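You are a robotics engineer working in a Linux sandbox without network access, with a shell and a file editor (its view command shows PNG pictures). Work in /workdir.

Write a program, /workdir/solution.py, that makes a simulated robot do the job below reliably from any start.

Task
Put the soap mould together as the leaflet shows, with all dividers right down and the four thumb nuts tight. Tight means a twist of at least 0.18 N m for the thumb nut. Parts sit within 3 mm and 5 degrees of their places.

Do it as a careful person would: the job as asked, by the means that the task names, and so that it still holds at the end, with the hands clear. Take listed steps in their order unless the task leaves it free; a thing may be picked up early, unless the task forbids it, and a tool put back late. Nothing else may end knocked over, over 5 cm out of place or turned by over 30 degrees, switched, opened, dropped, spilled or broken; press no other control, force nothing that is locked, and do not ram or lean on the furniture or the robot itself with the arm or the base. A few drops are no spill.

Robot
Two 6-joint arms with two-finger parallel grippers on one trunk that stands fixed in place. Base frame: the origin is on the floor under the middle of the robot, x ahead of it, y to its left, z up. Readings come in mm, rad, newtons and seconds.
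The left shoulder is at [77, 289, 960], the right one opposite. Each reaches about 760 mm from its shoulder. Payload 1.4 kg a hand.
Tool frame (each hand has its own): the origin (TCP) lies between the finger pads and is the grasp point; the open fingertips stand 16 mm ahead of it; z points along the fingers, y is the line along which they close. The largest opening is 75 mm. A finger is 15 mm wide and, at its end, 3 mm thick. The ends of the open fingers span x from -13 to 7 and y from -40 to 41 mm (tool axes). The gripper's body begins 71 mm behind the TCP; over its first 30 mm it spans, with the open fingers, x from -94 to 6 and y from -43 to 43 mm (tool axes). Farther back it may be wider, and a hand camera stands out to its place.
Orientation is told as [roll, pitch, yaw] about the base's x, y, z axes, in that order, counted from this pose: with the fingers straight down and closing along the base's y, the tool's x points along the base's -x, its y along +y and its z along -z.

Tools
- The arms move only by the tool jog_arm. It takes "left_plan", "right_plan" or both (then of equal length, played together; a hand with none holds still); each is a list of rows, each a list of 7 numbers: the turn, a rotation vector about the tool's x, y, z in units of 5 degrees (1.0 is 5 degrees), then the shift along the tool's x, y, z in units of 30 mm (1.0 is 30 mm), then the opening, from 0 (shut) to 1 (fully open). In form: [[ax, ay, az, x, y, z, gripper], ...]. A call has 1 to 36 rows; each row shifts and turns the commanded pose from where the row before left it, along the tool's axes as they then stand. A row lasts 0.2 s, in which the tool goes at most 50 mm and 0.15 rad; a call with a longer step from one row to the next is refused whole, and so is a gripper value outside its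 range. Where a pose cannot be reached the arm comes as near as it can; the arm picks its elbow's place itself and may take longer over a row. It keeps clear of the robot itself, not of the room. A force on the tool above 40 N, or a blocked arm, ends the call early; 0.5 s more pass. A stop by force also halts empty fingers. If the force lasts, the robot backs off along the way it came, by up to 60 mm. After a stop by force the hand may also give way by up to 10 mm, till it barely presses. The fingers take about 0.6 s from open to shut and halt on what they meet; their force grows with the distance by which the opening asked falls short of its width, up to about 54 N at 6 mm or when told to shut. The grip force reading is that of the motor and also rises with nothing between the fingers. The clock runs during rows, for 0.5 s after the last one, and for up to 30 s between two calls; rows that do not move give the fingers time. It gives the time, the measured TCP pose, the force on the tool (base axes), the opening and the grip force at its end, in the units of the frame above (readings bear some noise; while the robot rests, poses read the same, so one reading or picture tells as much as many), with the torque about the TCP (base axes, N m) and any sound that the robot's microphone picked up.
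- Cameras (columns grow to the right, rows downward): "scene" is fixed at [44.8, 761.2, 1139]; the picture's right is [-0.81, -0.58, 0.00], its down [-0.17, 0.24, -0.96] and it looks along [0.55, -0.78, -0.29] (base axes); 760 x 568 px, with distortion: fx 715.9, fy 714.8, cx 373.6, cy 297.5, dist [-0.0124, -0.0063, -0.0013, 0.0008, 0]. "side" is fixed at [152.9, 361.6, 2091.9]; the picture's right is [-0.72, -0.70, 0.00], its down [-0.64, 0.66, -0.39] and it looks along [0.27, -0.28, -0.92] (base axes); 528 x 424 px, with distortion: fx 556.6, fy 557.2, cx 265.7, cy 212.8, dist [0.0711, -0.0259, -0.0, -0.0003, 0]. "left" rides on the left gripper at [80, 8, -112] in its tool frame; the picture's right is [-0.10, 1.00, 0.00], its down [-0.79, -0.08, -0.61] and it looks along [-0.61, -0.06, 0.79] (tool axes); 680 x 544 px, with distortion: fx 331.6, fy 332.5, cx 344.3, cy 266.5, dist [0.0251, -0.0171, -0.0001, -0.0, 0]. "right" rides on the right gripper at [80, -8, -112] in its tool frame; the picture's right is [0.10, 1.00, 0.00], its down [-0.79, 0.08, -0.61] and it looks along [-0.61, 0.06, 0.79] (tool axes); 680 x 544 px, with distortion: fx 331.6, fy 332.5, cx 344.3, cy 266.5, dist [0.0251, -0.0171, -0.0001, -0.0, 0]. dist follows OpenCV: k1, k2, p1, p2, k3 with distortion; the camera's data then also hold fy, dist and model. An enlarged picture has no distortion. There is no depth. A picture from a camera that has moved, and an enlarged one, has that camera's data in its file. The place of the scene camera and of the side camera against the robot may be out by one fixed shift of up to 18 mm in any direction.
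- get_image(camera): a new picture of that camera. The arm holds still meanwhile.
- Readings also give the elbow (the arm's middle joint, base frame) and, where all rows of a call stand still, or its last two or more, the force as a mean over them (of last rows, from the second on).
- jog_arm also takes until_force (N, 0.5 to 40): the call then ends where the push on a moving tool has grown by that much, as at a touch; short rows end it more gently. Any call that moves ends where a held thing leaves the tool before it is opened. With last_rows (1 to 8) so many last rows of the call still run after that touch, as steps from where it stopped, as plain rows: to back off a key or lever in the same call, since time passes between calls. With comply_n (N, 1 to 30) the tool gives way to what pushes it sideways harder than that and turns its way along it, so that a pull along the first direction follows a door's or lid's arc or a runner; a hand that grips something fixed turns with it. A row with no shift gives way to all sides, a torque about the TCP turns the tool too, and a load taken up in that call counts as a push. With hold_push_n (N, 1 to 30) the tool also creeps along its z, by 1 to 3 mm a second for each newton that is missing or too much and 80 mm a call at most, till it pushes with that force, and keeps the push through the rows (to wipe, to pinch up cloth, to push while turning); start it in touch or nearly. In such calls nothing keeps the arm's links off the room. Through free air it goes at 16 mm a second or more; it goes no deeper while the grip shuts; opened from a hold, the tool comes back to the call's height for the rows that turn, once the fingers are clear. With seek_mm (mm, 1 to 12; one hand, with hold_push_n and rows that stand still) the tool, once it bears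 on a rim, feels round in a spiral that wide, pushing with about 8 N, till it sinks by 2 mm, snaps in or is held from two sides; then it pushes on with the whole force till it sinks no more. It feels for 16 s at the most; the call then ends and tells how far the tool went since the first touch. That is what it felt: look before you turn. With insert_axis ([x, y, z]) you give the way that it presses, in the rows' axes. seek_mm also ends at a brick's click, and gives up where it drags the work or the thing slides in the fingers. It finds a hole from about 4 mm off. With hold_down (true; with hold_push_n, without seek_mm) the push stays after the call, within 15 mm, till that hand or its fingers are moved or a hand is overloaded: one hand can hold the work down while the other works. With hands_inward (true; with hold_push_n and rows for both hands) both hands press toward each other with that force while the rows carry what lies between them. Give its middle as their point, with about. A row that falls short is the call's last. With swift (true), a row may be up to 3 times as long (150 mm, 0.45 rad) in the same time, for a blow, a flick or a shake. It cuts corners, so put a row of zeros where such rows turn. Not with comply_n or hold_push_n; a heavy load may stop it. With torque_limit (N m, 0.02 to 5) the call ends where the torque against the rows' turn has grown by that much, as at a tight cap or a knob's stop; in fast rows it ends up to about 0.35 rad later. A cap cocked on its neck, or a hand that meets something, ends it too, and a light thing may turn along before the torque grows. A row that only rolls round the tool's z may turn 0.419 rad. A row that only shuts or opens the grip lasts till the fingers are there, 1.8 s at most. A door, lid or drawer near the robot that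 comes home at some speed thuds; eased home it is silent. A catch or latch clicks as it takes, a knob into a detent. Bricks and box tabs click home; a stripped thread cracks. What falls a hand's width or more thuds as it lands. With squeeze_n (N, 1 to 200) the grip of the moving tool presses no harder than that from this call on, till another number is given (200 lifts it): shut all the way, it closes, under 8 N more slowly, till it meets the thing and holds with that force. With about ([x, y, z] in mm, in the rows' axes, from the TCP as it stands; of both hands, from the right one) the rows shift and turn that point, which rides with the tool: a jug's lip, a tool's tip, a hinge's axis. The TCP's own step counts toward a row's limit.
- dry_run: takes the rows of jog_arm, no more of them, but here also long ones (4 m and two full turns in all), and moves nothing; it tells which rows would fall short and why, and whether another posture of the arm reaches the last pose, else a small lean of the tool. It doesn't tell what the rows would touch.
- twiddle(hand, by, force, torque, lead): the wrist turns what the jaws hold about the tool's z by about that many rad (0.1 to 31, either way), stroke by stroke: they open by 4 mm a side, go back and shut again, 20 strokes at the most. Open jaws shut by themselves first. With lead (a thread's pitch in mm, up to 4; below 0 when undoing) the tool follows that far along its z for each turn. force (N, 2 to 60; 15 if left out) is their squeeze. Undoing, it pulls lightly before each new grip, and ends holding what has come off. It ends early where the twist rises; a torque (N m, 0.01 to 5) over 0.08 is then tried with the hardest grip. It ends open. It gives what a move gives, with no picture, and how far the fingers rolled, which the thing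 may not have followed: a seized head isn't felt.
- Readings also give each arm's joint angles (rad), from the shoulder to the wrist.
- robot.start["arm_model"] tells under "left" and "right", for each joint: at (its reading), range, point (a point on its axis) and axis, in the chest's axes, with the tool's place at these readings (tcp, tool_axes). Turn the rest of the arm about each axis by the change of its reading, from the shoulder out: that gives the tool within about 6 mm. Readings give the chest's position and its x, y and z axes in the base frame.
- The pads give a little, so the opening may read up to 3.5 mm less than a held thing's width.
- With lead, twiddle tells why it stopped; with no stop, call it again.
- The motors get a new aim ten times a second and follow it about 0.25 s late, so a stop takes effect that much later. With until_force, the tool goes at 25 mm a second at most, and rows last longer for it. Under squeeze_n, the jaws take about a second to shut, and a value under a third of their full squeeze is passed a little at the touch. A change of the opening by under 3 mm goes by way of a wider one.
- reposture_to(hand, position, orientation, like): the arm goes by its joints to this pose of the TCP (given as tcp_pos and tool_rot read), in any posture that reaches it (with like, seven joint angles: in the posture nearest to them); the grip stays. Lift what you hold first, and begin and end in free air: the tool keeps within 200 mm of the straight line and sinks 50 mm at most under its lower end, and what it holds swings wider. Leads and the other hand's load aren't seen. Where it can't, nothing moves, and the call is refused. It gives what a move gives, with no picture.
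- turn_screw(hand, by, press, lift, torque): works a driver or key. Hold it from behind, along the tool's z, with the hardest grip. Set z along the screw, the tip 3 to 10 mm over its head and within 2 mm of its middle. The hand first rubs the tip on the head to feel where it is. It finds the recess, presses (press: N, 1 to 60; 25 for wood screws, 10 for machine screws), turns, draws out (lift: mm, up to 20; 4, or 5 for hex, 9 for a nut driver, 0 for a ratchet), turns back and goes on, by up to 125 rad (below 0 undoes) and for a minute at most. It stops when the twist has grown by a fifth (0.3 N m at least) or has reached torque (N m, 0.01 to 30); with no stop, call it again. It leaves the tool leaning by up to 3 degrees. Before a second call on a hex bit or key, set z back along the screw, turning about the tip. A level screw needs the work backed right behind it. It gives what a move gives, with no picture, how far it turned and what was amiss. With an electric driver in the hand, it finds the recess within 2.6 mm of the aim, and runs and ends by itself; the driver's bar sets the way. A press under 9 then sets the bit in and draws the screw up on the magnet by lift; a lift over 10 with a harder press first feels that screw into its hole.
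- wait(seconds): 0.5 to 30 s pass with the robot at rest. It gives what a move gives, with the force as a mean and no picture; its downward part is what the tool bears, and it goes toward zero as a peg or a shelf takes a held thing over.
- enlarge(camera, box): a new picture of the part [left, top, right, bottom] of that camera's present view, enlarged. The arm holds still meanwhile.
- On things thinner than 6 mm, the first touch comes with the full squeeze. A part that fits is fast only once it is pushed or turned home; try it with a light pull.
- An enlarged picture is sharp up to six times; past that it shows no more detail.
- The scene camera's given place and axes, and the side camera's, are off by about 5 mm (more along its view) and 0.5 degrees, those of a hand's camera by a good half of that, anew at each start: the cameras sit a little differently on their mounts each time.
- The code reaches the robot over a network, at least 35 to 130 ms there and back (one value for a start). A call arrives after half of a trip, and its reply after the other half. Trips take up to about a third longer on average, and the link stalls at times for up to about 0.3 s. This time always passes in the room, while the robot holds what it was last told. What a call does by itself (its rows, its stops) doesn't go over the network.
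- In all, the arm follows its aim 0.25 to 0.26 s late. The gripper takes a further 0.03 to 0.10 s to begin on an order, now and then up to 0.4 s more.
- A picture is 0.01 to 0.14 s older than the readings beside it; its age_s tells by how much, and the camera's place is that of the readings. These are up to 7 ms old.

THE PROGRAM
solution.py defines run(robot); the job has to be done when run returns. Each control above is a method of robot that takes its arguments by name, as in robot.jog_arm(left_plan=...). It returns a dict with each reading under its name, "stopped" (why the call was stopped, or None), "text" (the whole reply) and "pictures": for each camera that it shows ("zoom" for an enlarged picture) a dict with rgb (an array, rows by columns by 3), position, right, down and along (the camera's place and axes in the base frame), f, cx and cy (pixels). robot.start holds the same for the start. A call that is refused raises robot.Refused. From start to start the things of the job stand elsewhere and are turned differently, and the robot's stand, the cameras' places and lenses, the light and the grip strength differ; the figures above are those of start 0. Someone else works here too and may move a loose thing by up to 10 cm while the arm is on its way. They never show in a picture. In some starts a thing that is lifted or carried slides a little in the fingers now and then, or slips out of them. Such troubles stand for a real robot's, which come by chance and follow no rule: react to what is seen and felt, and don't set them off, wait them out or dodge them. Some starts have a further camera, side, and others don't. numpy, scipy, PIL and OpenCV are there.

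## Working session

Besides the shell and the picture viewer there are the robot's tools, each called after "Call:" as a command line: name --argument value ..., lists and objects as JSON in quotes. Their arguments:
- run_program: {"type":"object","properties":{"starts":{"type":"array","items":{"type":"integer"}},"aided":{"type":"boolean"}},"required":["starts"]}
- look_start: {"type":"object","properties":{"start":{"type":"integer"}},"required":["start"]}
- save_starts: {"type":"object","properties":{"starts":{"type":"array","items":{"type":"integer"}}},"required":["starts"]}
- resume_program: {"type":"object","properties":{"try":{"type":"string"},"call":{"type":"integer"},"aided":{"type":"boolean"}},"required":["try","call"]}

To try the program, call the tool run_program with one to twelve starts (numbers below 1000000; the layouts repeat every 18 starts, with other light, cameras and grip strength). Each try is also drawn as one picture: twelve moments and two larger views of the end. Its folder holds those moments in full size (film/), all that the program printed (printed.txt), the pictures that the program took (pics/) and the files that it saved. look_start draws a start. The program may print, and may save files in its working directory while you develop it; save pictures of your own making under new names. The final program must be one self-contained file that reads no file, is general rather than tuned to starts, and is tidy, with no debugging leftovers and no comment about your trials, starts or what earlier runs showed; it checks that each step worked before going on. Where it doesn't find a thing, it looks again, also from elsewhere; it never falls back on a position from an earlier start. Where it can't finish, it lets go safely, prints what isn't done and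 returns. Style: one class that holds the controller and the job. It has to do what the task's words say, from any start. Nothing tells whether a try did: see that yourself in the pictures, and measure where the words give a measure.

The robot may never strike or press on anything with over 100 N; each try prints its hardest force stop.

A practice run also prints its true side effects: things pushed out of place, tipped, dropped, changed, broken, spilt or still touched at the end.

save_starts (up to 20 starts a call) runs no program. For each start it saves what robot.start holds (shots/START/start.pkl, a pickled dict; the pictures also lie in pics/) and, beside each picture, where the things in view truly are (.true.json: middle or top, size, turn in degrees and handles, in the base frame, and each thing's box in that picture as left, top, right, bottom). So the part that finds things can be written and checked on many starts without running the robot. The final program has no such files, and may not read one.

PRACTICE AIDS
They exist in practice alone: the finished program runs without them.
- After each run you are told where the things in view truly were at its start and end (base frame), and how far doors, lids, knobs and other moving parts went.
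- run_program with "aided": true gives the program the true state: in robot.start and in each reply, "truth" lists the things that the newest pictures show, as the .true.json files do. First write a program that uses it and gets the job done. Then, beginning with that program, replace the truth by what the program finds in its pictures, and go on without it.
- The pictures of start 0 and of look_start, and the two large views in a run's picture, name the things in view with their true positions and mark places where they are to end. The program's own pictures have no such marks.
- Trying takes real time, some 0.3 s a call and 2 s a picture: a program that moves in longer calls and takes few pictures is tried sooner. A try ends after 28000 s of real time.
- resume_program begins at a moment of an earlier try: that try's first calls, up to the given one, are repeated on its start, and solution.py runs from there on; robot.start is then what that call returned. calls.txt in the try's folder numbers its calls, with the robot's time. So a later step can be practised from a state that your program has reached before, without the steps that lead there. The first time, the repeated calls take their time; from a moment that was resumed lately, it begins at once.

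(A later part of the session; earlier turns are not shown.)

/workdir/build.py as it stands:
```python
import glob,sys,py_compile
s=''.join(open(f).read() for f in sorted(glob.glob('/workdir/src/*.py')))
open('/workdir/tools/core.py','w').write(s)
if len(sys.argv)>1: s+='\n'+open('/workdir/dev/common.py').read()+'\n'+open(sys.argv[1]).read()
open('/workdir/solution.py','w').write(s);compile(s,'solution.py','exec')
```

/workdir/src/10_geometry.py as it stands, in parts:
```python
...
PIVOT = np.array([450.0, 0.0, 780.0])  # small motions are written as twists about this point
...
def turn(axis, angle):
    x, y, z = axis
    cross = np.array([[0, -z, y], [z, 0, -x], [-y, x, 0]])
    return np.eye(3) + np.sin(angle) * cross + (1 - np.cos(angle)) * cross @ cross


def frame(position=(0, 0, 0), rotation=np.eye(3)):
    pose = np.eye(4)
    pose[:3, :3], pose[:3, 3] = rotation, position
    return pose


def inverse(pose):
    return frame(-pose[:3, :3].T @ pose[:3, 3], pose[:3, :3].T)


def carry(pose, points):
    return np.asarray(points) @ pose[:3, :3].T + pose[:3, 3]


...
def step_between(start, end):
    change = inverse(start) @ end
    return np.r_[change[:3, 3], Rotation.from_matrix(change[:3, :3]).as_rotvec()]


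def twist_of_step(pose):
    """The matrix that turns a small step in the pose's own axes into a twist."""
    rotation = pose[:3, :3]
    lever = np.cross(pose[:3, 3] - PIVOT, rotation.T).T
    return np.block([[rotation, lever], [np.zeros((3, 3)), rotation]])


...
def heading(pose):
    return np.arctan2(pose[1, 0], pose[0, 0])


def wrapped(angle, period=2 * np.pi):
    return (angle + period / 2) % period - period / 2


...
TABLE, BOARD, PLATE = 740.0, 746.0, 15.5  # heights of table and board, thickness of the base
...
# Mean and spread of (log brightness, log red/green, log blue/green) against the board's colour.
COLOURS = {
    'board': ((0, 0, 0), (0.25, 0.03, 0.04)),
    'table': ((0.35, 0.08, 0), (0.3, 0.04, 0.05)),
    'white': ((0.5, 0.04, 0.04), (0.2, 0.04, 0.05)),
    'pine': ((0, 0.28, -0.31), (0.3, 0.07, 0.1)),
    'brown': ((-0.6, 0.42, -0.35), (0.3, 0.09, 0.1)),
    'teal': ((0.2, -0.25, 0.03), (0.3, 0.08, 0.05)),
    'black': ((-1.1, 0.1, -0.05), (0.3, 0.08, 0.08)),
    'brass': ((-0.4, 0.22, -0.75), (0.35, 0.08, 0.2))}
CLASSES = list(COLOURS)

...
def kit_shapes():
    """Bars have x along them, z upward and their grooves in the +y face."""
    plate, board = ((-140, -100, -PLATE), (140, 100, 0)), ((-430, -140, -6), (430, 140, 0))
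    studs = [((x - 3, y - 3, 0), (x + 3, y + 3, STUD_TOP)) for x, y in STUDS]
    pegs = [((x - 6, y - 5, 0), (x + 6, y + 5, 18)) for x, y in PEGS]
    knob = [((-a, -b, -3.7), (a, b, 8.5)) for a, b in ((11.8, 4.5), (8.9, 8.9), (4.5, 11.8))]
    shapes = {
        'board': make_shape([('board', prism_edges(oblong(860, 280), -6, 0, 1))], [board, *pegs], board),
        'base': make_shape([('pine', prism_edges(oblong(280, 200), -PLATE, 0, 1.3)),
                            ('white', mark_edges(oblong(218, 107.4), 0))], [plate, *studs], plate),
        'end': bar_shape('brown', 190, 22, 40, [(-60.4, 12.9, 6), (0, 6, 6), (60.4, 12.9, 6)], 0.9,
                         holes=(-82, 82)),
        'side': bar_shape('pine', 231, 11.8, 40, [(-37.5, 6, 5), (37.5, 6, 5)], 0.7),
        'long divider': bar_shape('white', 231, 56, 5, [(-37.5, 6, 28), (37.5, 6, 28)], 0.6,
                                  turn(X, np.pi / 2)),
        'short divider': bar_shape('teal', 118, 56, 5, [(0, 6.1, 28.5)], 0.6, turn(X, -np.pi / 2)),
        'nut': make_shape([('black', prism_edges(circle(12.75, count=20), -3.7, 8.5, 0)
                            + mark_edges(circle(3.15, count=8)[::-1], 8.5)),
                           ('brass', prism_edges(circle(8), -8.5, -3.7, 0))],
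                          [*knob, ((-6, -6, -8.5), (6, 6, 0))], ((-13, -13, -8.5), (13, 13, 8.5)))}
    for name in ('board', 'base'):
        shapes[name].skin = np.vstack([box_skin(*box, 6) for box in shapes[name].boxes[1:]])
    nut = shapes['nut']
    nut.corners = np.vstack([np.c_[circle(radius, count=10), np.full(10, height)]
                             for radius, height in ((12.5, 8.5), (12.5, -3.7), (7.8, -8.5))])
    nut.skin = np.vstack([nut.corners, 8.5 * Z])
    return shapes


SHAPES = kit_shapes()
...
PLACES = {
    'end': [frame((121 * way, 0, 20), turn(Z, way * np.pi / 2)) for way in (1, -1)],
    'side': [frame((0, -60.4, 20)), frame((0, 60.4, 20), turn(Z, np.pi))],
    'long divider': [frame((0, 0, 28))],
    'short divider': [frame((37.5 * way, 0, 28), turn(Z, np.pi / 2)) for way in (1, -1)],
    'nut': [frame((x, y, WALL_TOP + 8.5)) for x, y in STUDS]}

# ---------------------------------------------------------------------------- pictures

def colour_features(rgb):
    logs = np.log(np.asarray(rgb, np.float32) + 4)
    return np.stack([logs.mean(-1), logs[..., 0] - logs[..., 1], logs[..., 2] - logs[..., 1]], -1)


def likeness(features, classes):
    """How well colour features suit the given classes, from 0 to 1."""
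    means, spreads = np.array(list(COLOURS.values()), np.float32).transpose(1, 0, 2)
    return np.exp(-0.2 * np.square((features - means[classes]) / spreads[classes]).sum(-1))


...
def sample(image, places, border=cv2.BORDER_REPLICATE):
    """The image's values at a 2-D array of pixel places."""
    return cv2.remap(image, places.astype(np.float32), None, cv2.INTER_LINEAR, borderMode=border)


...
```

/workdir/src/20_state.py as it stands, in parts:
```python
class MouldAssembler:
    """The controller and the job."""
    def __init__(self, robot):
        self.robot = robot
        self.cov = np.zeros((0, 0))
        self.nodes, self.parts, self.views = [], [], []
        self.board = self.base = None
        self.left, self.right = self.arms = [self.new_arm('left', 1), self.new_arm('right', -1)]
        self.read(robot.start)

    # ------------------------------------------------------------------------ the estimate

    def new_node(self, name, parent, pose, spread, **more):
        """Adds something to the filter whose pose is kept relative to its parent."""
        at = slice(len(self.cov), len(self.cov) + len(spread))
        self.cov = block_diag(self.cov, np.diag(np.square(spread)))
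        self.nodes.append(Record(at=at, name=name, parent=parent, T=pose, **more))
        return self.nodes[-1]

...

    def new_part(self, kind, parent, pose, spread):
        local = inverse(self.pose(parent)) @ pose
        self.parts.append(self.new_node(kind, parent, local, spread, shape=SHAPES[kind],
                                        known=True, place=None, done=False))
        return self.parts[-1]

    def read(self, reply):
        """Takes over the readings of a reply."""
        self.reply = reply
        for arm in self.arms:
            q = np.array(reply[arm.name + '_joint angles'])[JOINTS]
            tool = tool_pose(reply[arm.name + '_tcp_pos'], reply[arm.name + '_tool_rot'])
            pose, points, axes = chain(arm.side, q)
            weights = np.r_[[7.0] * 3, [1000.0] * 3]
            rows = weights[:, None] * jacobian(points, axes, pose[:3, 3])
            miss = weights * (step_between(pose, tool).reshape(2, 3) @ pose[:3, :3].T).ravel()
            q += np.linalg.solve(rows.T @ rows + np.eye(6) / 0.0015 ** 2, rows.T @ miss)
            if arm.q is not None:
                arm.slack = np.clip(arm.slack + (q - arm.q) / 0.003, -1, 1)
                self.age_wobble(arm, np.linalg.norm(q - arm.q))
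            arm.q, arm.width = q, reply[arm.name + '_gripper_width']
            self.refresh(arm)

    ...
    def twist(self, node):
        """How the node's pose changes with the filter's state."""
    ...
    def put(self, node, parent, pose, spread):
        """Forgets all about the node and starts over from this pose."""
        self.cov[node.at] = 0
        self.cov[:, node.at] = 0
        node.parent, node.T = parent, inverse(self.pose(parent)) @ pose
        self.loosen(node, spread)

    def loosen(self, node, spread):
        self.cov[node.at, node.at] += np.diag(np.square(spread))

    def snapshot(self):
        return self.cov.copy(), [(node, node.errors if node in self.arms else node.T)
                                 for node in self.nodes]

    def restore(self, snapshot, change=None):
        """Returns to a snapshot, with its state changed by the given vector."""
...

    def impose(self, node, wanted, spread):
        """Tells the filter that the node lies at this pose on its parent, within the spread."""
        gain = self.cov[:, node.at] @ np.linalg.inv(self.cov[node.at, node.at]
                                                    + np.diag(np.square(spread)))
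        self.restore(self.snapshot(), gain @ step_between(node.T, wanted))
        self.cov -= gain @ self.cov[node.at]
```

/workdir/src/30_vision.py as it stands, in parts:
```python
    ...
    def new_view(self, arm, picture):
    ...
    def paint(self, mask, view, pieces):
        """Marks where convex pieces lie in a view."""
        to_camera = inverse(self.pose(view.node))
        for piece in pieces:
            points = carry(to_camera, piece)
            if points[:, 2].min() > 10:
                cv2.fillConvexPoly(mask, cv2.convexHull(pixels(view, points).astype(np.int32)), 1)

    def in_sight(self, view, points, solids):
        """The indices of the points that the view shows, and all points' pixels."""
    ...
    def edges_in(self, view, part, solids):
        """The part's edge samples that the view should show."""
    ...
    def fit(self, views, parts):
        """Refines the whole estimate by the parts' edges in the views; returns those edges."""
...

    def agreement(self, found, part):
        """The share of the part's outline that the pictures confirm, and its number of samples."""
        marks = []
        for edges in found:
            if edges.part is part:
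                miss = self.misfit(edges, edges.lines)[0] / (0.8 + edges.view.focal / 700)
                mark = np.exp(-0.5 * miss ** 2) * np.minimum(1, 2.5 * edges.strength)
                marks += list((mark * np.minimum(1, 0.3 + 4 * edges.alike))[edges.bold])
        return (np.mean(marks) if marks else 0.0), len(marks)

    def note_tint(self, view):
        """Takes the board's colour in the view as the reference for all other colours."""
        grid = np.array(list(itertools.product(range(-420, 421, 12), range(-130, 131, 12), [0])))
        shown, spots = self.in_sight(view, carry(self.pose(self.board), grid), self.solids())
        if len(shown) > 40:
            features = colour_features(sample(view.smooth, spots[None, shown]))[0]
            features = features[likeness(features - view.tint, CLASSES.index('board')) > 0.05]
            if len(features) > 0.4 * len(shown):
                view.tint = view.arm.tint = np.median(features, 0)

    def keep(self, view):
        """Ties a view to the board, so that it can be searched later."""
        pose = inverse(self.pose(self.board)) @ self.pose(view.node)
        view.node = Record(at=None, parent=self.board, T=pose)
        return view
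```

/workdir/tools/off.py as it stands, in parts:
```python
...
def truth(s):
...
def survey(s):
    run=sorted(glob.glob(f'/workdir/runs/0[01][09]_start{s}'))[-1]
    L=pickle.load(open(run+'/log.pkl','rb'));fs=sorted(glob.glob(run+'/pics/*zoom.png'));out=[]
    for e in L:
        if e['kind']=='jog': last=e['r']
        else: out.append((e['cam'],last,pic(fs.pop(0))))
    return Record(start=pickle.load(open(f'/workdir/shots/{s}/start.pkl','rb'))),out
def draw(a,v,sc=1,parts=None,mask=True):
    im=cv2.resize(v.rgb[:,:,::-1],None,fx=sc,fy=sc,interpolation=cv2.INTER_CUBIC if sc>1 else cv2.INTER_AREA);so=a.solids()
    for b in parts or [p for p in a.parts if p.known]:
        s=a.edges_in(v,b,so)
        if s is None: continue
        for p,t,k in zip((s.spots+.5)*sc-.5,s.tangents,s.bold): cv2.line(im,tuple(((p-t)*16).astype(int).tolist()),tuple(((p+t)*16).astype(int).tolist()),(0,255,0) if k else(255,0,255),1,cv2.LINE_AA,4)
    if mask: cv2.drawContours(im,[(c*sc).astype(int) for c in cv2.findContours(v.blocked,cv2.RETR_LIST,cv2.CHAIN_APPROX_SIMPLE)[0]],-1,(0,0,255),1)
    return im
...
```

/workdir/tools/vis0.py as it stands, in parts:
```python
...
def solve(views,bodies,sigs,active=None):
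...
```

View /workdir/v/b.png

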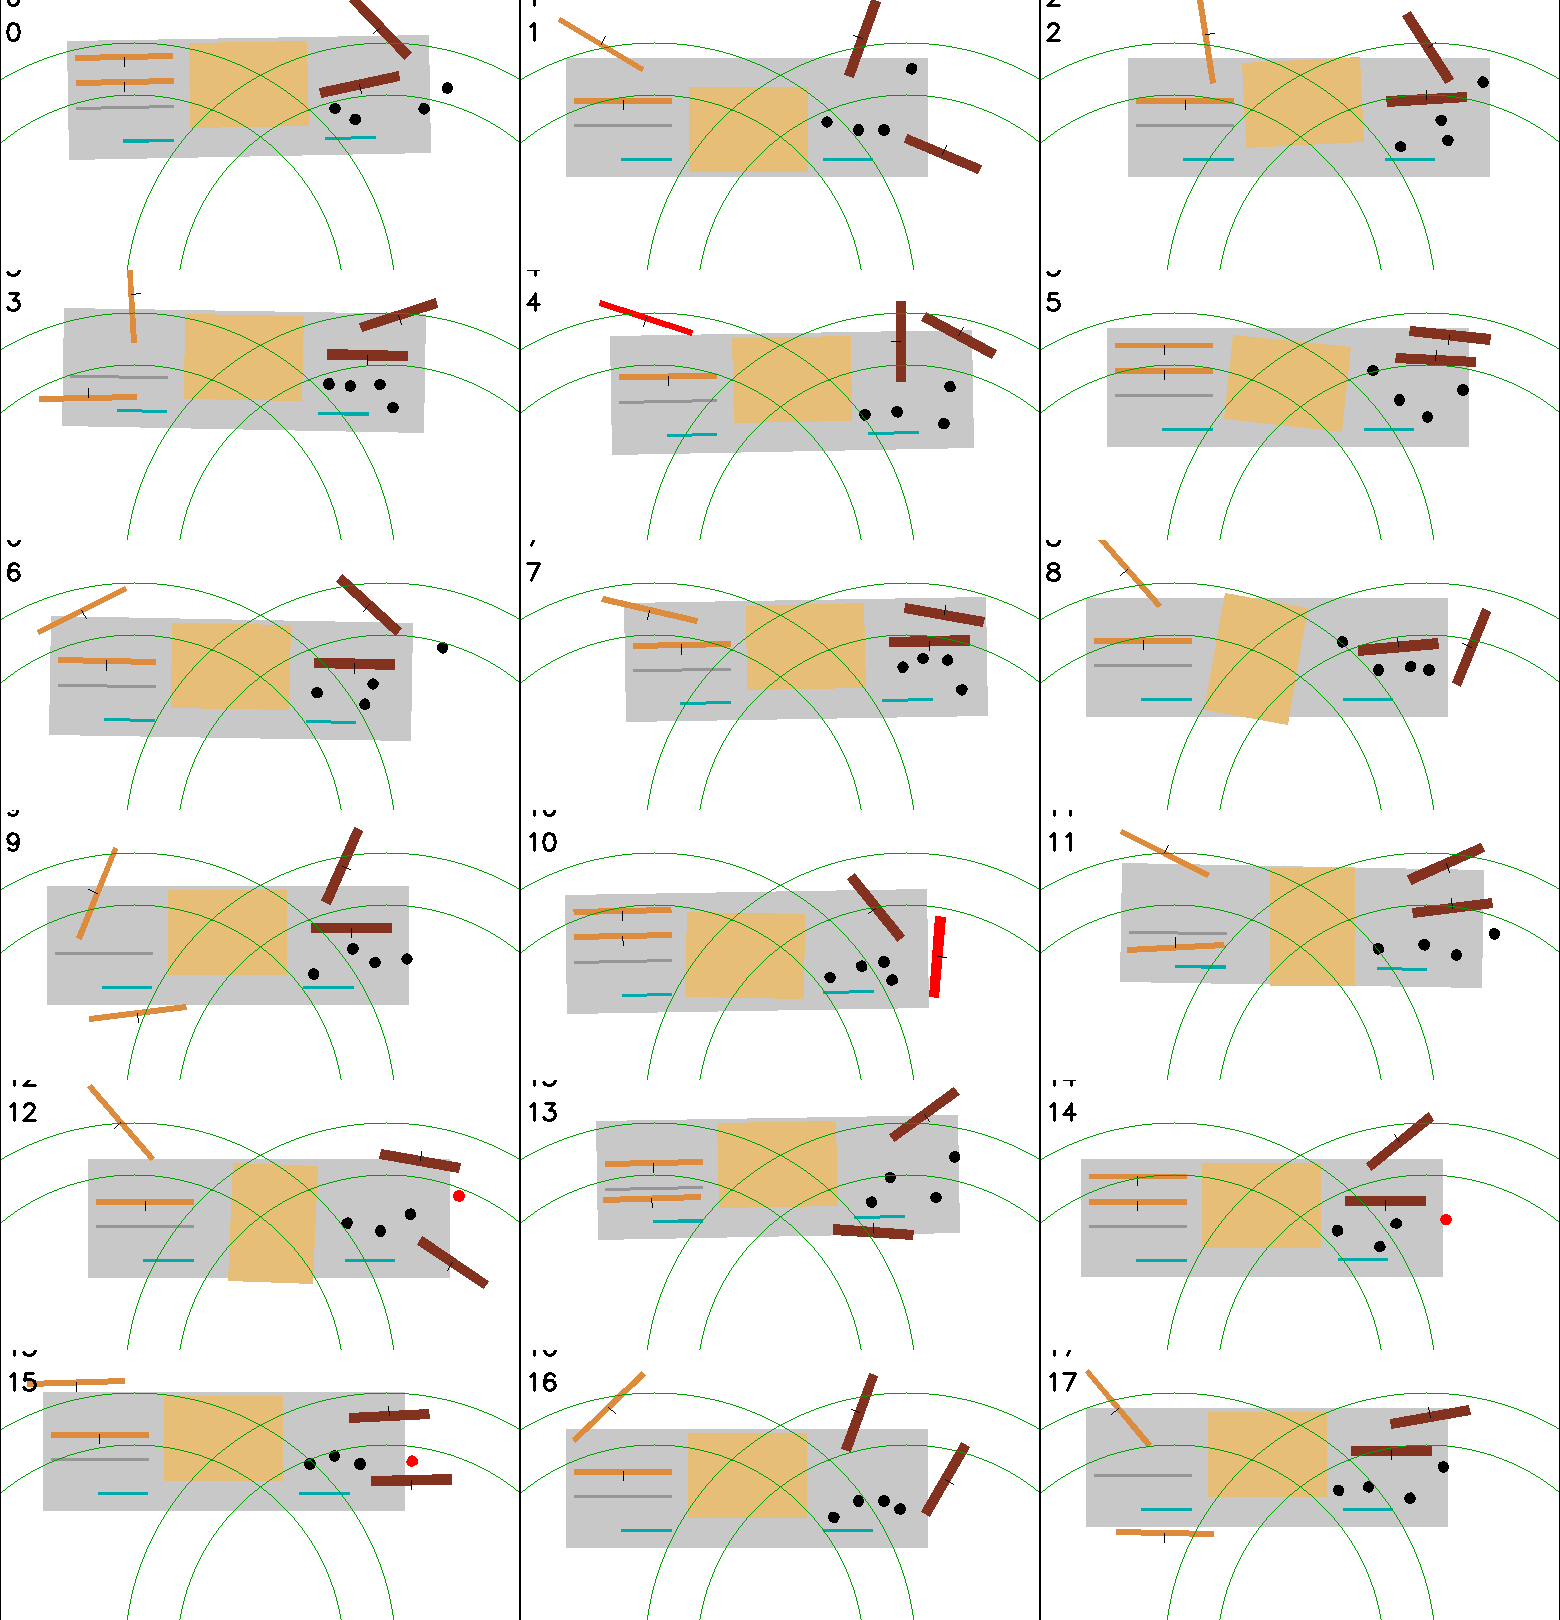

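```bash
cd /workdir && python3 - <<'E'
import re
p='src/10_geometry.py';s=open(p).read()
a=s.index("COLOURS = {");b=s.index("CLASSES =")
s=s[:a]+"""COLOURS = {
    'board': ((-0.08, 0, 0), (0.24, 0.028, 0.035)),
    'table': ((0.3, 0.08, -0.01), (0.22, 0.025, 0.03)),
    'white': ((0.45, 0.04, 0.05), (0.24, 0.03, 0.04)),
    'pine': ((-0.1, 0.28, -0.31), (0.32, 0.05, 0.08)),
    'brown': ((-0.7, 0.41, -0.33), (0.28, 0.07, 0.11)),
    'teal': ((0.05, -0.26, 0.05), (0.28, 0.07, 0.04)),
    'black': ((-1.05, 0.13, -0.07), (0.35, 0.05, 0.06)),
    'brass': ((-0.4, 0.22, -0.75), (0.35, 0.08, 0.2))}
"""+s[b:]
s+='''
def footprint(length, width, angle, radius):
    """A rectangle's share of each cell of a square patch of the plan."""
    x, y = np.mgrid[-radius:radius + 1, -radius:radius + 1] * CELL
    along, across = x * np.cos(angle) + y * np.sin(angle), y * np.cos(angle) - x * np.sin(angle)
    inside = np.minimum(length / 2 - abs(along), width / 2 - abs(across))
    return np.clip(inside / CELL + 0.5, 0, 1).astype(np.float32)


def correlate(plan, weights):
    return cv2.filter2D(plan, -1, weights / weights.sum(), borderType=cv2.BORDER_CONSTANT)


def peaks(scores, angles, count, apart):
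    """The best (score, x, y, angle) of a stack of plans, no two of them close together."""
    best, which, found = scores.max(0), scores.argmax(0), []
    for _ in range(count):
        cell = np.unravel_index(best.argmax(), best.shape)
        angle = angles[which[cell]]
        found.append((best[cell], *(PLAN_CORNER + CELL * np.array(cell)), angle))
        near = cv2.boxPoints((tuple(map(float, cell[::-1])), (apart[1] / CELL, apart[0] / CELL),
                              -np.degrees(angle)))
        cv2.fillConvexPoly(best, near.round().astype(np.int32), -1)
    return found


'''
s=s.replace("""# ---------------------------------------------------------------------------- pictures
""","""# ---------------------------------------------------------------------------- pictures

CELL, PLAN_CORNER, PLAN_CELLS = 2.5, np.array([200.0, -640.0]), (272, 512)  # the table from above

""")
open(p,'w').write(s)
p='src/20_state.py';s=open(p).read()
s=s.replace("""        self.board = self.base = None
""","")
s=s.replace("""        self.read(robot.start)
""","""        self.read(robot.start)
        self.ground = self.new_node('table', None, frame(PIVOT), [40, 40, 0.3, 5e-4, 5e-4, 0.1])
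        self.board, self.base = self.new_part('board'), self.new_part('base')
        self.kit = [self.new_part(kind) for kind, places in PLACES.items() for _ in places]
""",1)
a=s.index("    def new_part");b=s.index("    def read(")
s=s[:a]+'''    def new_part(self, kind):
        self.parts.append(self.new_node(kind, self.ground, frame(), np.ones(6), shape=SHAPES[kind],
                                        known=False, place=None, done=False))
        return self.parts[-1]

'''+s[b:]
a=s.index("    def impose")
s=s[:a]+'''    def impose(self, node, reference, wanted, spread):
        """Tells the filter that the node lies at this pose on the reference, within the spread."""
        pose = self.pose(node)
        rows = np.linalg.solve(twist_of_step(pose), self.twist(node) - self.twist(reference))
        gain = self.cov @ rows.T @ np.linalg.inv(rows @ self.cov @ rows.T + np.diag(np.square(spread)))
        self.restore(self.snapshot(), gain @ step_between(pose, self.pose(reference) @ wanted))
        self.cov -= gain @ rows @ self.cov

    def relative(self, node, reference):
        return inverse(self.pose(reference)) @ self.pose(node)

'''
open(p,'w').write(s)
p='src/30_vision.py';s=open(p).read()
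a=s.index("    def note_tint")
s=s[:a]+'''    def note_tint(self, view):
        """Takes the board's colour in the view as the reference for all other colours."""
        if self.board.known:
            grid = carry(self.pose(self.board), np.mgrid[-420:421:12, -130:131:12, 0:1].reshape(3, -1).T)
        else:
            grid = np.mgrid[-240:241:8, -70:71:8, 0:1].reshape(3, -1).T - PLATE * Z
            grid = grid + self.pose(self.base)[:3, 3]
        shown, spots = self.in_sight(view, grid, self.solids())
        if len(shown) > 40:
            features = colour_features(sample(view.smooth, spots[None, shown]))[0]
            features = features[np.all(abs(features - view.tint) < (0.7, 0.15, 0.15), 1)]
            if len(features) > 0.4 * len(shown):
                view.tint = view.arm.tint = np.median(features, 0)
                view.chances = None

    def keep(self, view):
        """Ties a view to the table, so that it can be searched later."""
        view.node = Record(at=None, parent=self.ground, T=self.relative(view.node, self.ground))
        return view

'''
open(p,'w').write(s)
E
cat > src/40_finding.py <<'E'
    # ------------------------------------------------------------------------ finding

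    def floor(self, points, below=None):
        """The height of the table, the board or the base under each point."""
        points = np.atleast_2d(points)
        heights = np.full(len(points), TABLE)
        for part in (self.board, self.base):
            if part is below:
                break
            if part.known:
                pose = self.pose(part)
                local = (points[:, :2] - pose[:2, 3]) @ pose[:2, :2]
                heights[np.all(abs(local) < part.shape.size[:2] / 2, 1)] = pose[2, 3]
        return heights

    @staticmethod
    def chances(view):
        """Each pixel's chance of showing each class of colour."""
        if view.chances is None:
            features = colour_features(view.smooth) - view.tint.astype(np.float32)
            alike = np.stack([likeness(features, k) ** 1.5 for k in range(len(CLASSES))])
            view.chances = alike / (alike.sum(0) + 0.01)
        return view.chances

    def plan_of(self, views, images, height, unexplained=True):
        """The mean of the views' images as seen from above on a level plane, and what is seen."""
        total, seen = np.zeros((2, *PLAN_CELLS), np.float32)
        for view, image in zip(views, images):
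            blocked = view.blocked.copy()
            if unexplained:
                self.paint(blocked, view, [carry(self.pose(part), part.shape.corners)
                                           for part in self.kit if part.known])
            to_camera = inverse(self.pose(view.node))
            plane = np.c_[CELL * to_camera[:3, 1], CELL * to_camera[:3, 0],
                          carry(to_camera, [*PLAN_CORNER, height])]
            lens = np.array([[view.focal, 0, view.centre[0]], [0, view.focal, view.centre[1]], Z])
            free = (blocked == 0).astype(np.float32)
            warped = cv2.warpPerspective(np.dstack([image * free, free]), lens @ plane, PLAN_CELLS[::-1],
                                         flags=cv2.INTER_LINEAR | cv2.WARP_INVERSE_MAP)
            x, y = np.ogrid[:PLAN_CELLS[0], :PLAN_CELLS[1]]
            depth = plane[2, 0] * y + plane[2, 1] * x + plane[2, 2]
            weight = (depth > 30) * np.minimum(1, (300 / np.maximum(depth, 1)) ** 2)
            total += warped[..., 0] * weight
            seen += warped[..., 1] * weight
        return total / (seen + 0.05), np.minimum(1, 4 * seen)

    def spot_base(self, view):
        """Where a view shows a pale sheet in a frame of pine, or None."""
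        features = colour_features(view.smooth) - view.tint.astype(np.float32)
        warmth = np.clip((features[..., 1] - features[..., 2] - 0.25) / 0.2, 0, 1)
        light = np.clip((features[..., 0] + 0.6) / 0.4, 0, 1)
        pine, seen = self.plan_of([view], [warmth * light], BOARD + PLATE)
        pale = self.plan_of([view], [(1 - warmth) * light], BOARD + PLATE)[0]
        angles, scores = np.radians(np.arange(0, 180, 4)), []
        for angle in angles:
            sheet, plate, around = (footprint(*size, angle, 76)
                                    for size in ((218, 107), (280, 200), (320, 240)))
            scores.append(correlate(pine - pale, plate - sheet) + correlate(pale - pine, sheet)
                          - correlate(pine, around - plate))
        score, x, y, angle = peaks(np.array(scores), angles, 1, (1, 1))[0]
        return frame((x, y, BOARD + PLATE), turn(Z, angle)) if score > 0.8 else None

    def find_base(self, view):
        """Anchors a view on the base, whatever the arm's errors; tells whether that worked."""
        base, before, known = self.base, self.snapshot(), self.base.known
        pose = self.spot_base(view)
        if pose is None:
            return False
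        if not known:
            self.put(base, self.ground, pose, [2, 2, 0.3, 0.001, 0.001, 0.02])
        elif abs(wrapped(heading(pose) - heading(self.pose(base)))) > np.pi / 2:
            pose = pose @ frame(rotation=turn(Z, np.pi))
        self.impose(base, view.node, inverse(self.pose(view.node)) @ pose, [7, 7, 30, 0.2, 0.2, 0.05])
        base.known = True
        self.note_tint(view)
        share, count = self.agreement(self.fit([view], [base]), base)
        if share < 0.6 or count < 120:
            self.restore(before)
            base.known = known
            return False
        return True

    def find_board(self, views):
        images = [self.chances(view) for view in views]
        grey, pale = (self.plan_of(views, [image[CLASSES.index(name)] for image in images], BOARD)[0]
                      for name in ('board', 'table'))
        angles, scores = np.radians(np.arange(-98, -81, 1.0)), []
        for angle in angles:
            inner, board, around = (footprint(860 + rim, 280 + rim, angle, 196) for rim in (-50, 0, 50))
            scores.append(correlate(grey - pale, board - inner) + correlate(pale - grey, around - board))
        _, x, y, angle = peaks(np.array(scores), angles, 1, (1, 1))[0]
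        self.try_poses(self.board, views, [frame((x, y, BOARD), turn(Z, angle))],
                       [4, 4, 0.3, 0.001, 0.001, 0.01], 0.4, len(views))

    def guesses(self, kind, views):
        """Likely poses of parts of a kind, best first; each is a list of look-alike poses."""
        shape, found = SHAPES[kind], []
        images = [self.chances(view)[CLASSES.index(shape.colour)] for view in views]
        for view, image in zip(views * (kind != 'nut'), images):
            covered = np.zeros_like(view.blocked)
            self.paint(covered, view, [carry(self.pose(self.base), self.base.shape.corners)])
            if shape.colour in ('pine', 'white'):
                images[views.index(view)] = image * (1 - 0.6 * covered)
        for lying in (0, 1) if kind != 'nut' else (0,):
            length, width, height = shape.size[[0, 1 + lying, 2 - lying]]
            low, high = (self.plan_of(views, images, BOARD - 3 + share * height)[0]
                         for share in (0.4, 0.85))
            solid = np.sqrt(low * high)
            angles = np.radians(np.arange(0, 180, 2.5 if kind != 'nut' else 180))
            radius, scores = int(length / 2 / CELL) + 22, []
            for angle in angles:
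                body, near, around = (footprint(length + rim, width + more * rim, angle, radius)
                                      for rim, more in ((-2, 0.5), (6, 3), (24, 1.5)))
                scores.append(correlate(solid, body) - correlate(solid, np.maximum(around - near, 0)))
            for score, x, y, angle in peaks(np.array(scores), angles, 6, (length, width + 24)):
                centre = (x, y, self.floor([x, y])[0] + height / 2)
                found.append((score, [frame(centre, turn(Z, angle) @ turn(X, (lying + 2 * k) * np.pi / 2))
                                      for k in (0, 1)]))
        return [(score, poses) for score, poses in sorted(found, key=lambda guess: -guess[0]) if score > 0.2]

    def try_poses(self, part, views, poses, spread, least, most_views=3):
        """Fits the part from each of the poses and keeps the best, if the pictures confirm it."""
        before, trials = self.snapshot(), []
        self.put(part, self.ground, poses[0], spread)
        solids = self.solids(part)
        shown = [(self.edges_in(view, part, solids), view) for view in views]
        shown = [(len(edges.spots) * np.ptp(edges.spots, axis=0).max(), view)
                 for edges, view in shown if edges is not None]
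        views = [view for _, view in sorted(shown, key=lambda pair: -pair[0])[:most_views]]
        for pose in poses:
            self.restore(before)
            self.put(part, self.ground, pose, spread)
            found = self.fit(views, [part])
            trials.append((*self.agreement(found, part), self.snapshot(), self.agreement(found, part, True)[0]))
        share, count, after, _ = max(trials, key=lambda trial: trial[0] + trial[3])
        self.last = [(round(t[0], 2), round(t[3], 2), t[1]) for t in trials]
        part.known = share > least and count > 15
        self.restore(after if part.known else before)
        return part.known

    def find_parts(self, views):
        """Searches the views for all parts whose places aren't known."""
        for kind in ('short divider', 'long divider', 'side', 'end', 'nut'):
            missing = [part for part in self.kit if part.name == kind and not part.known]
            for score, poses in self.guesses(kind, views)[:len(missing) + 5] if missing else ():
                taken = [carry(self.relative(self.ground, part) @ inverse(self.pose(self.ground)), poses[0][:3, 3])
                         for part in self.kit if part.name == kind and part.known]
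                if any(np.all(abs(point) < SHAPES[kind].size / 2 + 4) for point in taken):
                    continue
                spread = [3, 3, 3, 0.1, 0.1, 0.001] if kind == 'nut' else [5, 3, 3, 0.12, 0.02, 0.025]
                ok = self.try_poses(missing[0], views, poses, spread, 0.3 if kind == 'nut' else 0.55)
                print('   ', kind, round(score, 2), poses[0][:3, 3], self.last, ok)
                if ok:
                    self.loosen(missing.pop(0), [1.5, 1.5, 1.5, 0.03, 0.008, 0.008])
                if not missing:
                    break

E
python3 - <<'E'
p='/workdir/src/30_vision.py';s=open(p).read()
s=s.replace("def agreement(self, found, part):","def agreement(self, found, part, creases=False):").replace("[edges.bold])\n        return (np.mean","[edges.bold | creases])\n        return (np.mean")
open(p,'w').write(s)
p='/workdir/src/40_finding.py';s=open(p).read()
s=s.replace("""        for view, image in zip(views * (kind != 'nut'), images):
            covered = np.zeros_like(view.blocked)
            self.paint(covered, view, [carry(self.pose(self.base), self.base.shape.corners)])
            if shape.colour in ('pine', 'white'):
                images[views.index(view)] = image * (1 - 0.6 * covered)
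""","")
open(p,'w').write(s)
E
cat > tools/t2.py <<'E'
from off import *
import io,contextlib
USE=[int(x) for x in sys.argv[1].split(',')]
def compare(a,s):
    out=[];tr=truth(s);G=tr[1][1]@inverse(a.pose(a.base))
    if abs(wrapped(heading(G)))>1.5: G=tr[1][1]@frame(rotation=turn(Z,np.pi))@inverse(a.pose(a.base))
    for k,T,tilt in tr:
        c=[p for p in a.parts if p.name==k and p.known]
        if not c: out.append(k+' MISSING');continue
        P=min((G@a.pose(p) for p in c),key=lambda P:np.linalg.norm(P[:3,3]-T[:3,3]));d=np.linalg.norm(P[:3,3]-T[:3,3])
        tl=np.degrees(np.arccos(min(1,abs(P[2,2]) if k in('end','side') else P[2,2])));flip=k in('end','side') and tilt<45 and P[:3,1]@T[:3,1]<0
        if d>2.5 or abs(tl-tilt)>6 or flip: out.append('%s d=%.1f tilt %.0f/%.0f %s'%(k,d,tl,tilt,'FLIP'*int(flip)))
    return out
for s in map(int,sys.argv[2:]):
    robot,S=survey(s);a=MouldAssembler(robot);t0=time.time();V=[];ok={};log=io.StringIO()
    with contextlib.redirect_stdout(log):
        for n in [k+7*h for k in USE for h in(0,1)]:
            h,r,p=S[n];a.read(r);arm=getattr(a,h);v=a.new_view(arm,p)
            if not ok.get(h):
                ok[h]=a.find_base(v)
                if not ok[h]: print('!! no base',n);continue
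            else:
                a.note_tint(v);f=a.fit([v],[p for p in a.parts if p.known]);print(n,'%.2f/%d'%a.agreement(f,a.base),end=' ')
            V.append(a.keep(v))
            if len(V)==2:
                a.find_board(V);print('board',a.last)
        t1=time.time();a.find_parts(V)
    print(s,'%.1f %.1f'%(t1-t0,time.time()-t1),compare(a,s),[l for l in log.getvalue().split('\n') if '!!' in l])
    if len(sys.argv)==3: print(log.getvalue());sheet([draw(a,v,.75) for v in V[:6]],3,'v/a.png')
E
python3 build.py && export OMP_NUM_THREADS=1 && python3 tools/t2.py 0,2,3 0
```

```text
0 3.9 7.8 ['long divider d=66.3 tilt 88/0 ', 'end d=15.1 tilt 86/0 ', 'side d=93.0 tilt 80/0 ', 'side d=41.1 tilt 80/0 ', 'short divider d=4.7 tilt 1/0 ', 'nut d=3.3 tilt 1/0 ', 'nut d=3.9 tilt 2/0 ', 'nut d=3.0 tilt 2/0 ', 'nut d=71.1 tilt 2/0 '] ['!! no base 0', '!! no base 2', '!! no base 3']
!! no base 0
!! no base 2
9 0.97/377 board [(np.float64(0.78), np.float64(0.76), 412)]
!! no base 3
10 0.97/206     short divider 0.71 [ 447.5  -210.    773.87] [(np.float64(0.93), np.float64(0.87), 387), (np.float64(0.81), np.float64(0.75), 388)] True
    short divider 0.6 [440.   282.5  773.87] [(np.float64(0.97), np.float64(0.64), 111), (np.float64(0.72), np.float64(0.46), 110)] True
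    long divider 0.44 [545.   382.5  748.37] [(np.float64(0.58), np.float64(0.43), 183), (np.float64(0.61), np.float64(0.44), 164)] True
    side 0.55 [500.     7.5  767.43] [(np.float64(0.57), np.float64(0.39), 277), (np.float64(0.74), np.float64(0.5), 215)] True
    side 0.55 [642.5    2.5  781.53] [(np.float64(0.23), np.float64(0.21), 213), (np.float64(0.27), np.float64(0.25), 189)] False
    side 0.53 [662.5    7.5  767.43] [(np.float64(0.3), np.float64(0.27), 359), (np.float64(0.24), np.float64(0.21), 311)] False
    side 0.49 [587.5  -87.5  767.43] [(np.float64(0.43), np.float64(0.37), 412), (np.float64(0.51), np.float64(0.44), 380)] False
    side 0.42 [667.5  355.   751.77] [(np.float64(0.55), np.float64(0.49), 301), (np.float64(0.56), np.float64(0.51), 268)] True
    end 0.76 [ 585.   -230.    756.87] [(np.float64(0.63), np.float64(0.55), 648), (np.float64(0.79), np.float64(0.68), 545)] True
    end 0.61 [ 720. -285.  751.] [(np.float64(0.49), np.float64(0.42), 447), (np.float64(0.49), np.float64(0.43), 367)] False
    end 0.58 [ 710.  -282.5  760. ] [(np.float64(0.91), np.float64(0.85), 552), (np.float64(0.8), np.float64(0.76), 446)] True
    nut 0.75 [ 520.   -172.5   754.37] [(np.float64(0.87), np.float64(0.87), 108), (np.float64(0.54), np.float64(0.54), 144)] True
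    nut 0.69 [ 495.   -222.5   754.37] [(np.float64(0.84), np.float64(0.82), 93), (np.float64(0.47), np.float64(0.46), 129)] True
    nut 0.6 [ 520.   -387.5   754.37] [(np.float64(0.83), np.float64(0.81), 108), (np.float64(0.51), np.float64(0.5), 143)] True
    nut 0.57 [342.5 317.5 748.5] [(np.float64(0.47), np.float64(0.48), 44), (np.float64(0.45), np.float64(0.42), 47)] True
```

```bash
cd /workdir && cat > tools/t3.py <<'E'
from off import *
import core
old=core.peaks
def pk(*a):
    r=old(*a);print('   peak',np.round(r[0],2),end='');return r
core.peaks=pk
for s in map(int,sys.argv[1:]):
    robot,S=survey(s);a=MouldAssembler(robot);print(s,truth(s)[1][1][:3,3],heading(truth(s)[1][1]))
    for n in (0,7):
        h,r,p=S[n];a.read(r);arm=getattr(a,h);v=a.new_view(arm,p);oa=a.agreement
        def ag(*x): r=oa(*x);print(' agr',r,end='');return r
        a.agreement=ag;print(a.find_base(v),v.tint);del a.agreement
E
OMP_NUM_THREADS=1 python3 tools/t3.py 0 1 2 3
```

```text
0 [584.   27.  761.5] -1.5533430342749532
   peak [  0.94 385.    52.5    1.54] agr (np.float64(0.2930636021379078), 462)False [ 5.42  0.1  -0.11]
   peak [  1.01 587.5   30.     1.54] agr (np.float64(0.9640699222315334), 382)True [ 4.84  0.01 -0.08]
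1 [477.   75.  761.5] -1.5707963267948966
   peak [  1.31 450.   100.     1.54] agr (np.float64(0.986923638663033), 468)True [ 5.05  0.05 -0.1 ]
   peak [  1.43 472.5  102.5    1.54] agr (np.float64(0.9166497090858017), 471)True [ 4.83  0.04 -0.11]
2 [542.   -7.  761.5] 1.6231562043547265
   peak [  1.27 512.5   10.     1.61] agr (np.float64(0.9443876342372828), 447)True [ 5.11 -0.03 -0.1 ]
   peak [  1.35 520.   -10.     1.61] agr (np.float64(0.9688843843379875), 439)True [ 5.23 -0.   -0.1 ]
3 [577.   39.  761.5] -1.5882496193148399
   peak [  1.13 537.5   42.5    1.54] agr (np.float64(0.9701420672456176), 437)True [ 5.07  0.06 -0.06]
   peak [  1.11 575.    35.     1.54] agr (np.float64(0.9671215767724951), 397)True [ 5.05 -0.01 -0.07]
```

```bash
cd /workdir && python3 - <<'E'
p='/workdir/src/40_finding.py';s=open(p).read()
a=s.index("    def spot_base");b=s.index("    def find_board")
s=s[:a]+'''    def base_guesses(self, view):
        """Where a view shows a pale sheet in a frame of pine."""
        features = colour_features(view.smooth) - view.tint.astype(np.float32)
        warmth = np.clip((features[..., 1] - features[..., 2] - 0.25) / 0.2, 0, 1)
        pine, pale = (self.plan_of([view], [tone * np.clip((features[..., 0] - least) / 0.4, 0, 1)],
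                                   BOARD + PLATE) for tone, least in ((warmth, -0.6), (1 - warmth, 0)))
        angles, scores = np.radians(np.arange(0, 180, 4)), []
        for angle in angles:
            sheet, plate, around = (footprint(*size, angle, 76)
                                    for size in ((218, 107), (280, 200), (320, 240)))
            border = correlate(pine - pale, plate - sheet) - correlate(pine, around - plate)
            scores.append(np.minimum(border, 1.5 * correlate(pale - pine, sheet)))
        return [frame((x, y, BOARD + PLATE), turn(Z, angle))
                for score, x, y, angle in peaks(np.array(scores), angles, 3, (60, 60)) if score > 0.15]

    def find_base(self, view):
        """Anchors a view on the base, whatever the arm's errors; tells whether that worked."""
        base, before, known, tint = self.base, self.snapshot(), self.base.known, view.tint
        for pose in self.base_guesses(view):
            if not known:
                self.put(base, self.ground, pose, [2, 2, 0.3, 0.001, 0.001, 0.02])
            elif abs(wrapped(heading(pose) - heading(self.pose(base)))) > np.pi / 2:
                pose = pose @ frame(rotation=turn(Z, np.pi))
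            self.impose(base, view.node, inverse(self.pose(view.node)) @ pose, [7, 7, 30, 0.2, 0.2, 0.05])
            base.known = True
            self.note_tint(view)
            share, count = self.agreement(self.fit([view], [base]), base)
            if share > 0.6 and count > 120:
                return True
            self.restore(before)
            base.known, view.tint, view.arm.tint = known, tint, tint
        return False

'''+s[b:]
s=s.replace('''def plan_of(self, views, images, height, unexplained=True):
        """The mean of the views' images as seen from above on a level plane, and what is seen."""''','''def plan_of(self, views, images, height):
        """The mean of the views' images on a level plane, seen from above, without known parts."""''')
s=s.replace('''            if unexplained:
                self.paint(blocked, view, [carry(self.pose(part), part.shape.corners)
                                           for part in self.kit if part.known])''','''            self.paint(blocked, view, [carry(self.pose(part), part.shape.corners)
                                       for part in self.kit if part.known])''')
s=s.replace("return total / (seen + 0.05), np.minimum(1, 4 * seen)","return total / (seen + 0.05)").replace("for image in images], BOARD)[0]","for image in images], BOARD)").replace("share * height)[0]","share * height)")
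open(p,'w').write(s)
E
python3 build.py && export OMP_NUM_THREADS=1 && (python3 tools/t2.py 0,2,3 0 ; ( python3 tools/t2.py 0,2,3 1 2 3 4 5 6 7 8 9 > v/o1.txt & python3 tools/t2.py 0,2,3 10 11 12 13 14 15 16 17 > v/o2.txt; wait; cat v/o1.txt v/o2.txt)) | sed 's/np.float64//g'
```

```text
0 2.5 8.7 ['end d=15.3 tilt 87/0 ', 'end d=3.5 tilt 2/4 ', 'side d=62.6 tilt 7/0 ', 'side d=3.4 tilt 7/0 ', 'nut d=2.7 tilt 1/0 ', 'nut d=4.3 tilt 2/0 ', 'nut d=71.1 tilt 2/0 '] []
board [((0.71), (0.67), 462)]
2 0.98/360 9 0.97/377 3 0.98/238 10 0.97/206     short divider 0.75 [ 455.   -215.    773.88] [((0.93), (0.87), 356), ((0.82), (0.76), 358)] True
    short divider 0.59 [452.5  265.   773.88] [((0.91), (0.79), 384), ((0.79), (0.67), 389)] True
    long divider 0.53 [560.   332.5  748.38] [((0.41), (0.37), 583), ((0.46), (0.39), 557)] False
    long divider 0.49 [532.5  322.5  773.88] [((0.92), (0.75), 615), ((0.8), (0.64), 612)] True
    side 0.65 [510.     0.   767.54] [((0.56), (0.41), 381), ((0.75), (0.54), 271)] True
    side 0.63 [652.5   50.   781.64] [((0.24), (0.22), 283), ((0.26), (0.25), 245)] False
    side 0.61 [672.5   55.   767.54] [((0.22), (0.23), 312), ((0.32), (0.24), 423)] False
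    side 0.52 [682.5  330.   751.78] [((0.47), (0.45), 577), ((0.49), (0.49), 500)] False
    side 0.5 [660.   325.   765.88] [((0.87), (0.77), 380), ((0.54), (0.46), 424)] True
    end 0.75 [ 592.5  -235.    756.88] [((0.64), (0.56), 671), ((0.8), (0.7), 567)] True
    end 0.54 [ 722.5 -290.   760. ] [((0.81), (0.75), 580), ((0.67), (0.63), 481)] True
    nut 0.78 [ 525.   -177.5   754.38] [((0.9), (0.9), 110), ((0.58), (0.59), 143)] True
    nut 0.7 [ 527.5  -392.5   754.38] [((0.86), (0.85), 108), ((0.55), (0.53), 143)] True
    nut 0.68 [ 500.   -227.5   754.38] [((0.85), (0.83), 91), ((0.48), (0.47), 126)] True
    nut 0.58 [355.  320.  748.5] [((0.4), (0.41), 44), ((0.34), (0.33), 47)] True

1 2.6 8.8 ['board MISSING', 'long divider d=6.2 tilt 1/0 ', 'end d=13.4 tilt 2/3 ', 'end d=5.4 tilt 2/3 ', 'side d=153.4 tilt 4/0 FLIP', 'side d=10.8 tilt 4/4 ', 'short divider d=6.4 tilt 0/0 ', 'short divider d=482.6 tilt 0/0 ', 'nut d=8.0 tilt 1/0 ', 'nut d=8.4 tilt 1/0 ', 'nut d=6.0 tilt 1/0 ', 'nut d=155.9 tilt 1/0 '] []
2 2.4 8.3 ['long divider d=2.5 tilt 1/0 ', 'end d=12.5 tilt 87/0 FLIP', 'end d=4.0 tilt 3/3 ', 'side d=21.7 tilt 86/0 FLIP', 'side d=148.6 tilt 86/2 ', 'short divider d=3.0 tilt 1/0 ', 'nut d=2.8 tilt 0/0 ', 'nut d=2.6 tilt 2/0 ', 'nut d=137.4 tilt 2/0 '] []
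3 2.4 7.9 ['long divider d=4.3 tilt 8/0 ', 'end d=12.6 tilt 90/0 FLIP', 'end d=12.6 tilt 85/0 FLIP', 'side d=266.1 tilt 1/2 '] []
4 2.4 8.3 ['end d=2.6 tilt 0/0 ', 'end d=10.6 tilt 78/0 ', 'side d=148.5 tilt 86/0 FLIP', 'side d=3.1 tilt 86/93 ', 'nut d=3.6 tilt 1/0 ', 'nut d=2.9 tilt 1/0 ', 'nut d=3.2 tilt 1/0 '] []
5 2.4 8.3 ['board d=158.7 tilt 0/0 ', 'long divider d=7.3 tilt 1/0 ', 'end d=10.4 tilt 85/0 ', 'end d=9.7 tilt 3/0 ', 'side d=85.6 tilt 77/0 FLIP', 'side d=30.2 tilt 77/0 FLIP', 'short divider d=2.9 tilt 0/0 '] []
6 2.4 8.6 ['end d=2.8 tilt 2/3 ', 'side d=132.6 tilt 1/5 ', 'short divider d=3.2 tilt 0/0 ', 'nut d=2.6 tilt 0/0 ', 'nut d=3.1 tilt 1/0 ', 'nut d=4.2 tilt 3/0 '] []
7 4.3 9.2 ['end d=16.0 tilt 90/0 ', 'end d=3.3 tilt 0/0 ', 'side d=114.9 tilt 1/0 ', 'side d=3.3 tilt 1/0 ', 'short divider d=2.9 tilt 0/0 ', 'nut d=4.2 tilt 2/0 ', 'nut d=3.8 tilt 1/0 ', 'nut d=4.1 tilt 2/0 ', 'nut d=3.8 tilt 2/0 '] ['!! no base 0', '!! no base 2', '!! no base 3']
8 2.4 9.0 ['board MISSING', 'long divider MISSING', 'end d=173.5 tilt 2/0 ', 'end d=2.6 tilt 2/0 ', 'side d=9.3 tilt 1/0 ', 'side d=4.7 tilt 2/2 ', 'short divider d=479.5 tilt 0/0 ', 'nut d=118.7 tilt 1/0 ', 'nut d=4.5 tilt 1/0 ', 'nut d=75.2 tilt 1/0 ', 'nut d=4.7 tilt 2/0 '] []
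9 2.5 9.4 ['board d=138.9 tilt 0/0 ', 'end d=2.6 tilt 2/3 ', 'side d=260.6 tilt 6/0 FLIP', 'side d=376.9 tilt 83/0 '] []
10 2.4 8.3 ['end d=8.4 tilt 85/20 ', 'side d=269.5 tilt 77/0 FLIP', 'side d=269.3 tilt 77/0 FLIP', 'short divider d=7.5 tilt 2/0 ', 'nut d=2.8 tilt 0/0 '] []
11 2.4 8.8 ['board d=5.5 tilt 0/0 ', 'long divider MISSING', 'end d=3.1 tilt 2/0 ', 'end d=3.8 tilt 3/6 ', 'side d=5.1 tilt 1/0 ', 'side d=219.7 tilt 1/4 ', 'short divider d=4.2 tilt 1/0 ', 'nut d=2.7 tilt 1/0 ', 'nut d=3.9 tilt 1/0 '] []
12 2.3 8.6 ['board MISSING', 'long divider MISSING', 'end d=258.8 tilt 1/4 FLIP', 'end d=10.2 tilt 1/0 ', 'side d=198.0 tilt 1/0 ', 'side d=6.5 tilt 1/2 ', 'short divider d=8.5 tilt 2/0 ', 'short divider d=485.0 tilt 2/0 ', 'nut d=11.9 tilt 1/0 ', 'nut d=11.6 tilt 1/0 ', 'nut d=12.2 tilt 0/0 ', 'nut d=115.2 tilt 0/90 '] []
13 2.5 8.8 ['long divider d=11.6 tilt 160/0 ', 'side d=83.6 tilt 1/0 '] []
14 2.5 9.3 ['side d=59.3 tilt 0/0 ', 'short divider d=480.4 tilt 1/0 ', 'nut d=4.5 tilt 0/0 ', 'nut d=3.1 tilt 1/0 ', 'nut d=4.0 tilt 2/42 '] []
15 2.4 10.1 ['board MISSING', 'long divider d=3.0 tilt 1/0 ', 'end MISSING', 'end MISSING', 'side d=328.8 tilt 88/0 ', 'side d=429.1 tilt 88/0 ', 'short divider d=481.5 tilt 0/0 ', 'nut d=551.7 tilt 0/0 ', 'nut d=441.1 tilt 0/0 ', 'nut d=670.5 tilt 0/90 ', 'nut d=501.7 tilt 0/0 '] []
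16 2.6 9.5 ['end d=3.2 tilt 3/3 ', 'side d=158.8 tilt 0/3 ', 'short divider d=480.1 tilt 0/0 ', 'nut d=2.8 tilt 1/0 '] []
17 2.5 8.2 ['end d=14.1 tilt 88/0 FLIP', 'end d=14.8 tilt 87/0 ', 'side d=316.6 tilt 0/4 ', 'short divider d=3.8 tilt 1/0 ', 'nut d=2.7 tilt 1/0 ', 'nut d=3.3 tilt 1/0 '] []
```

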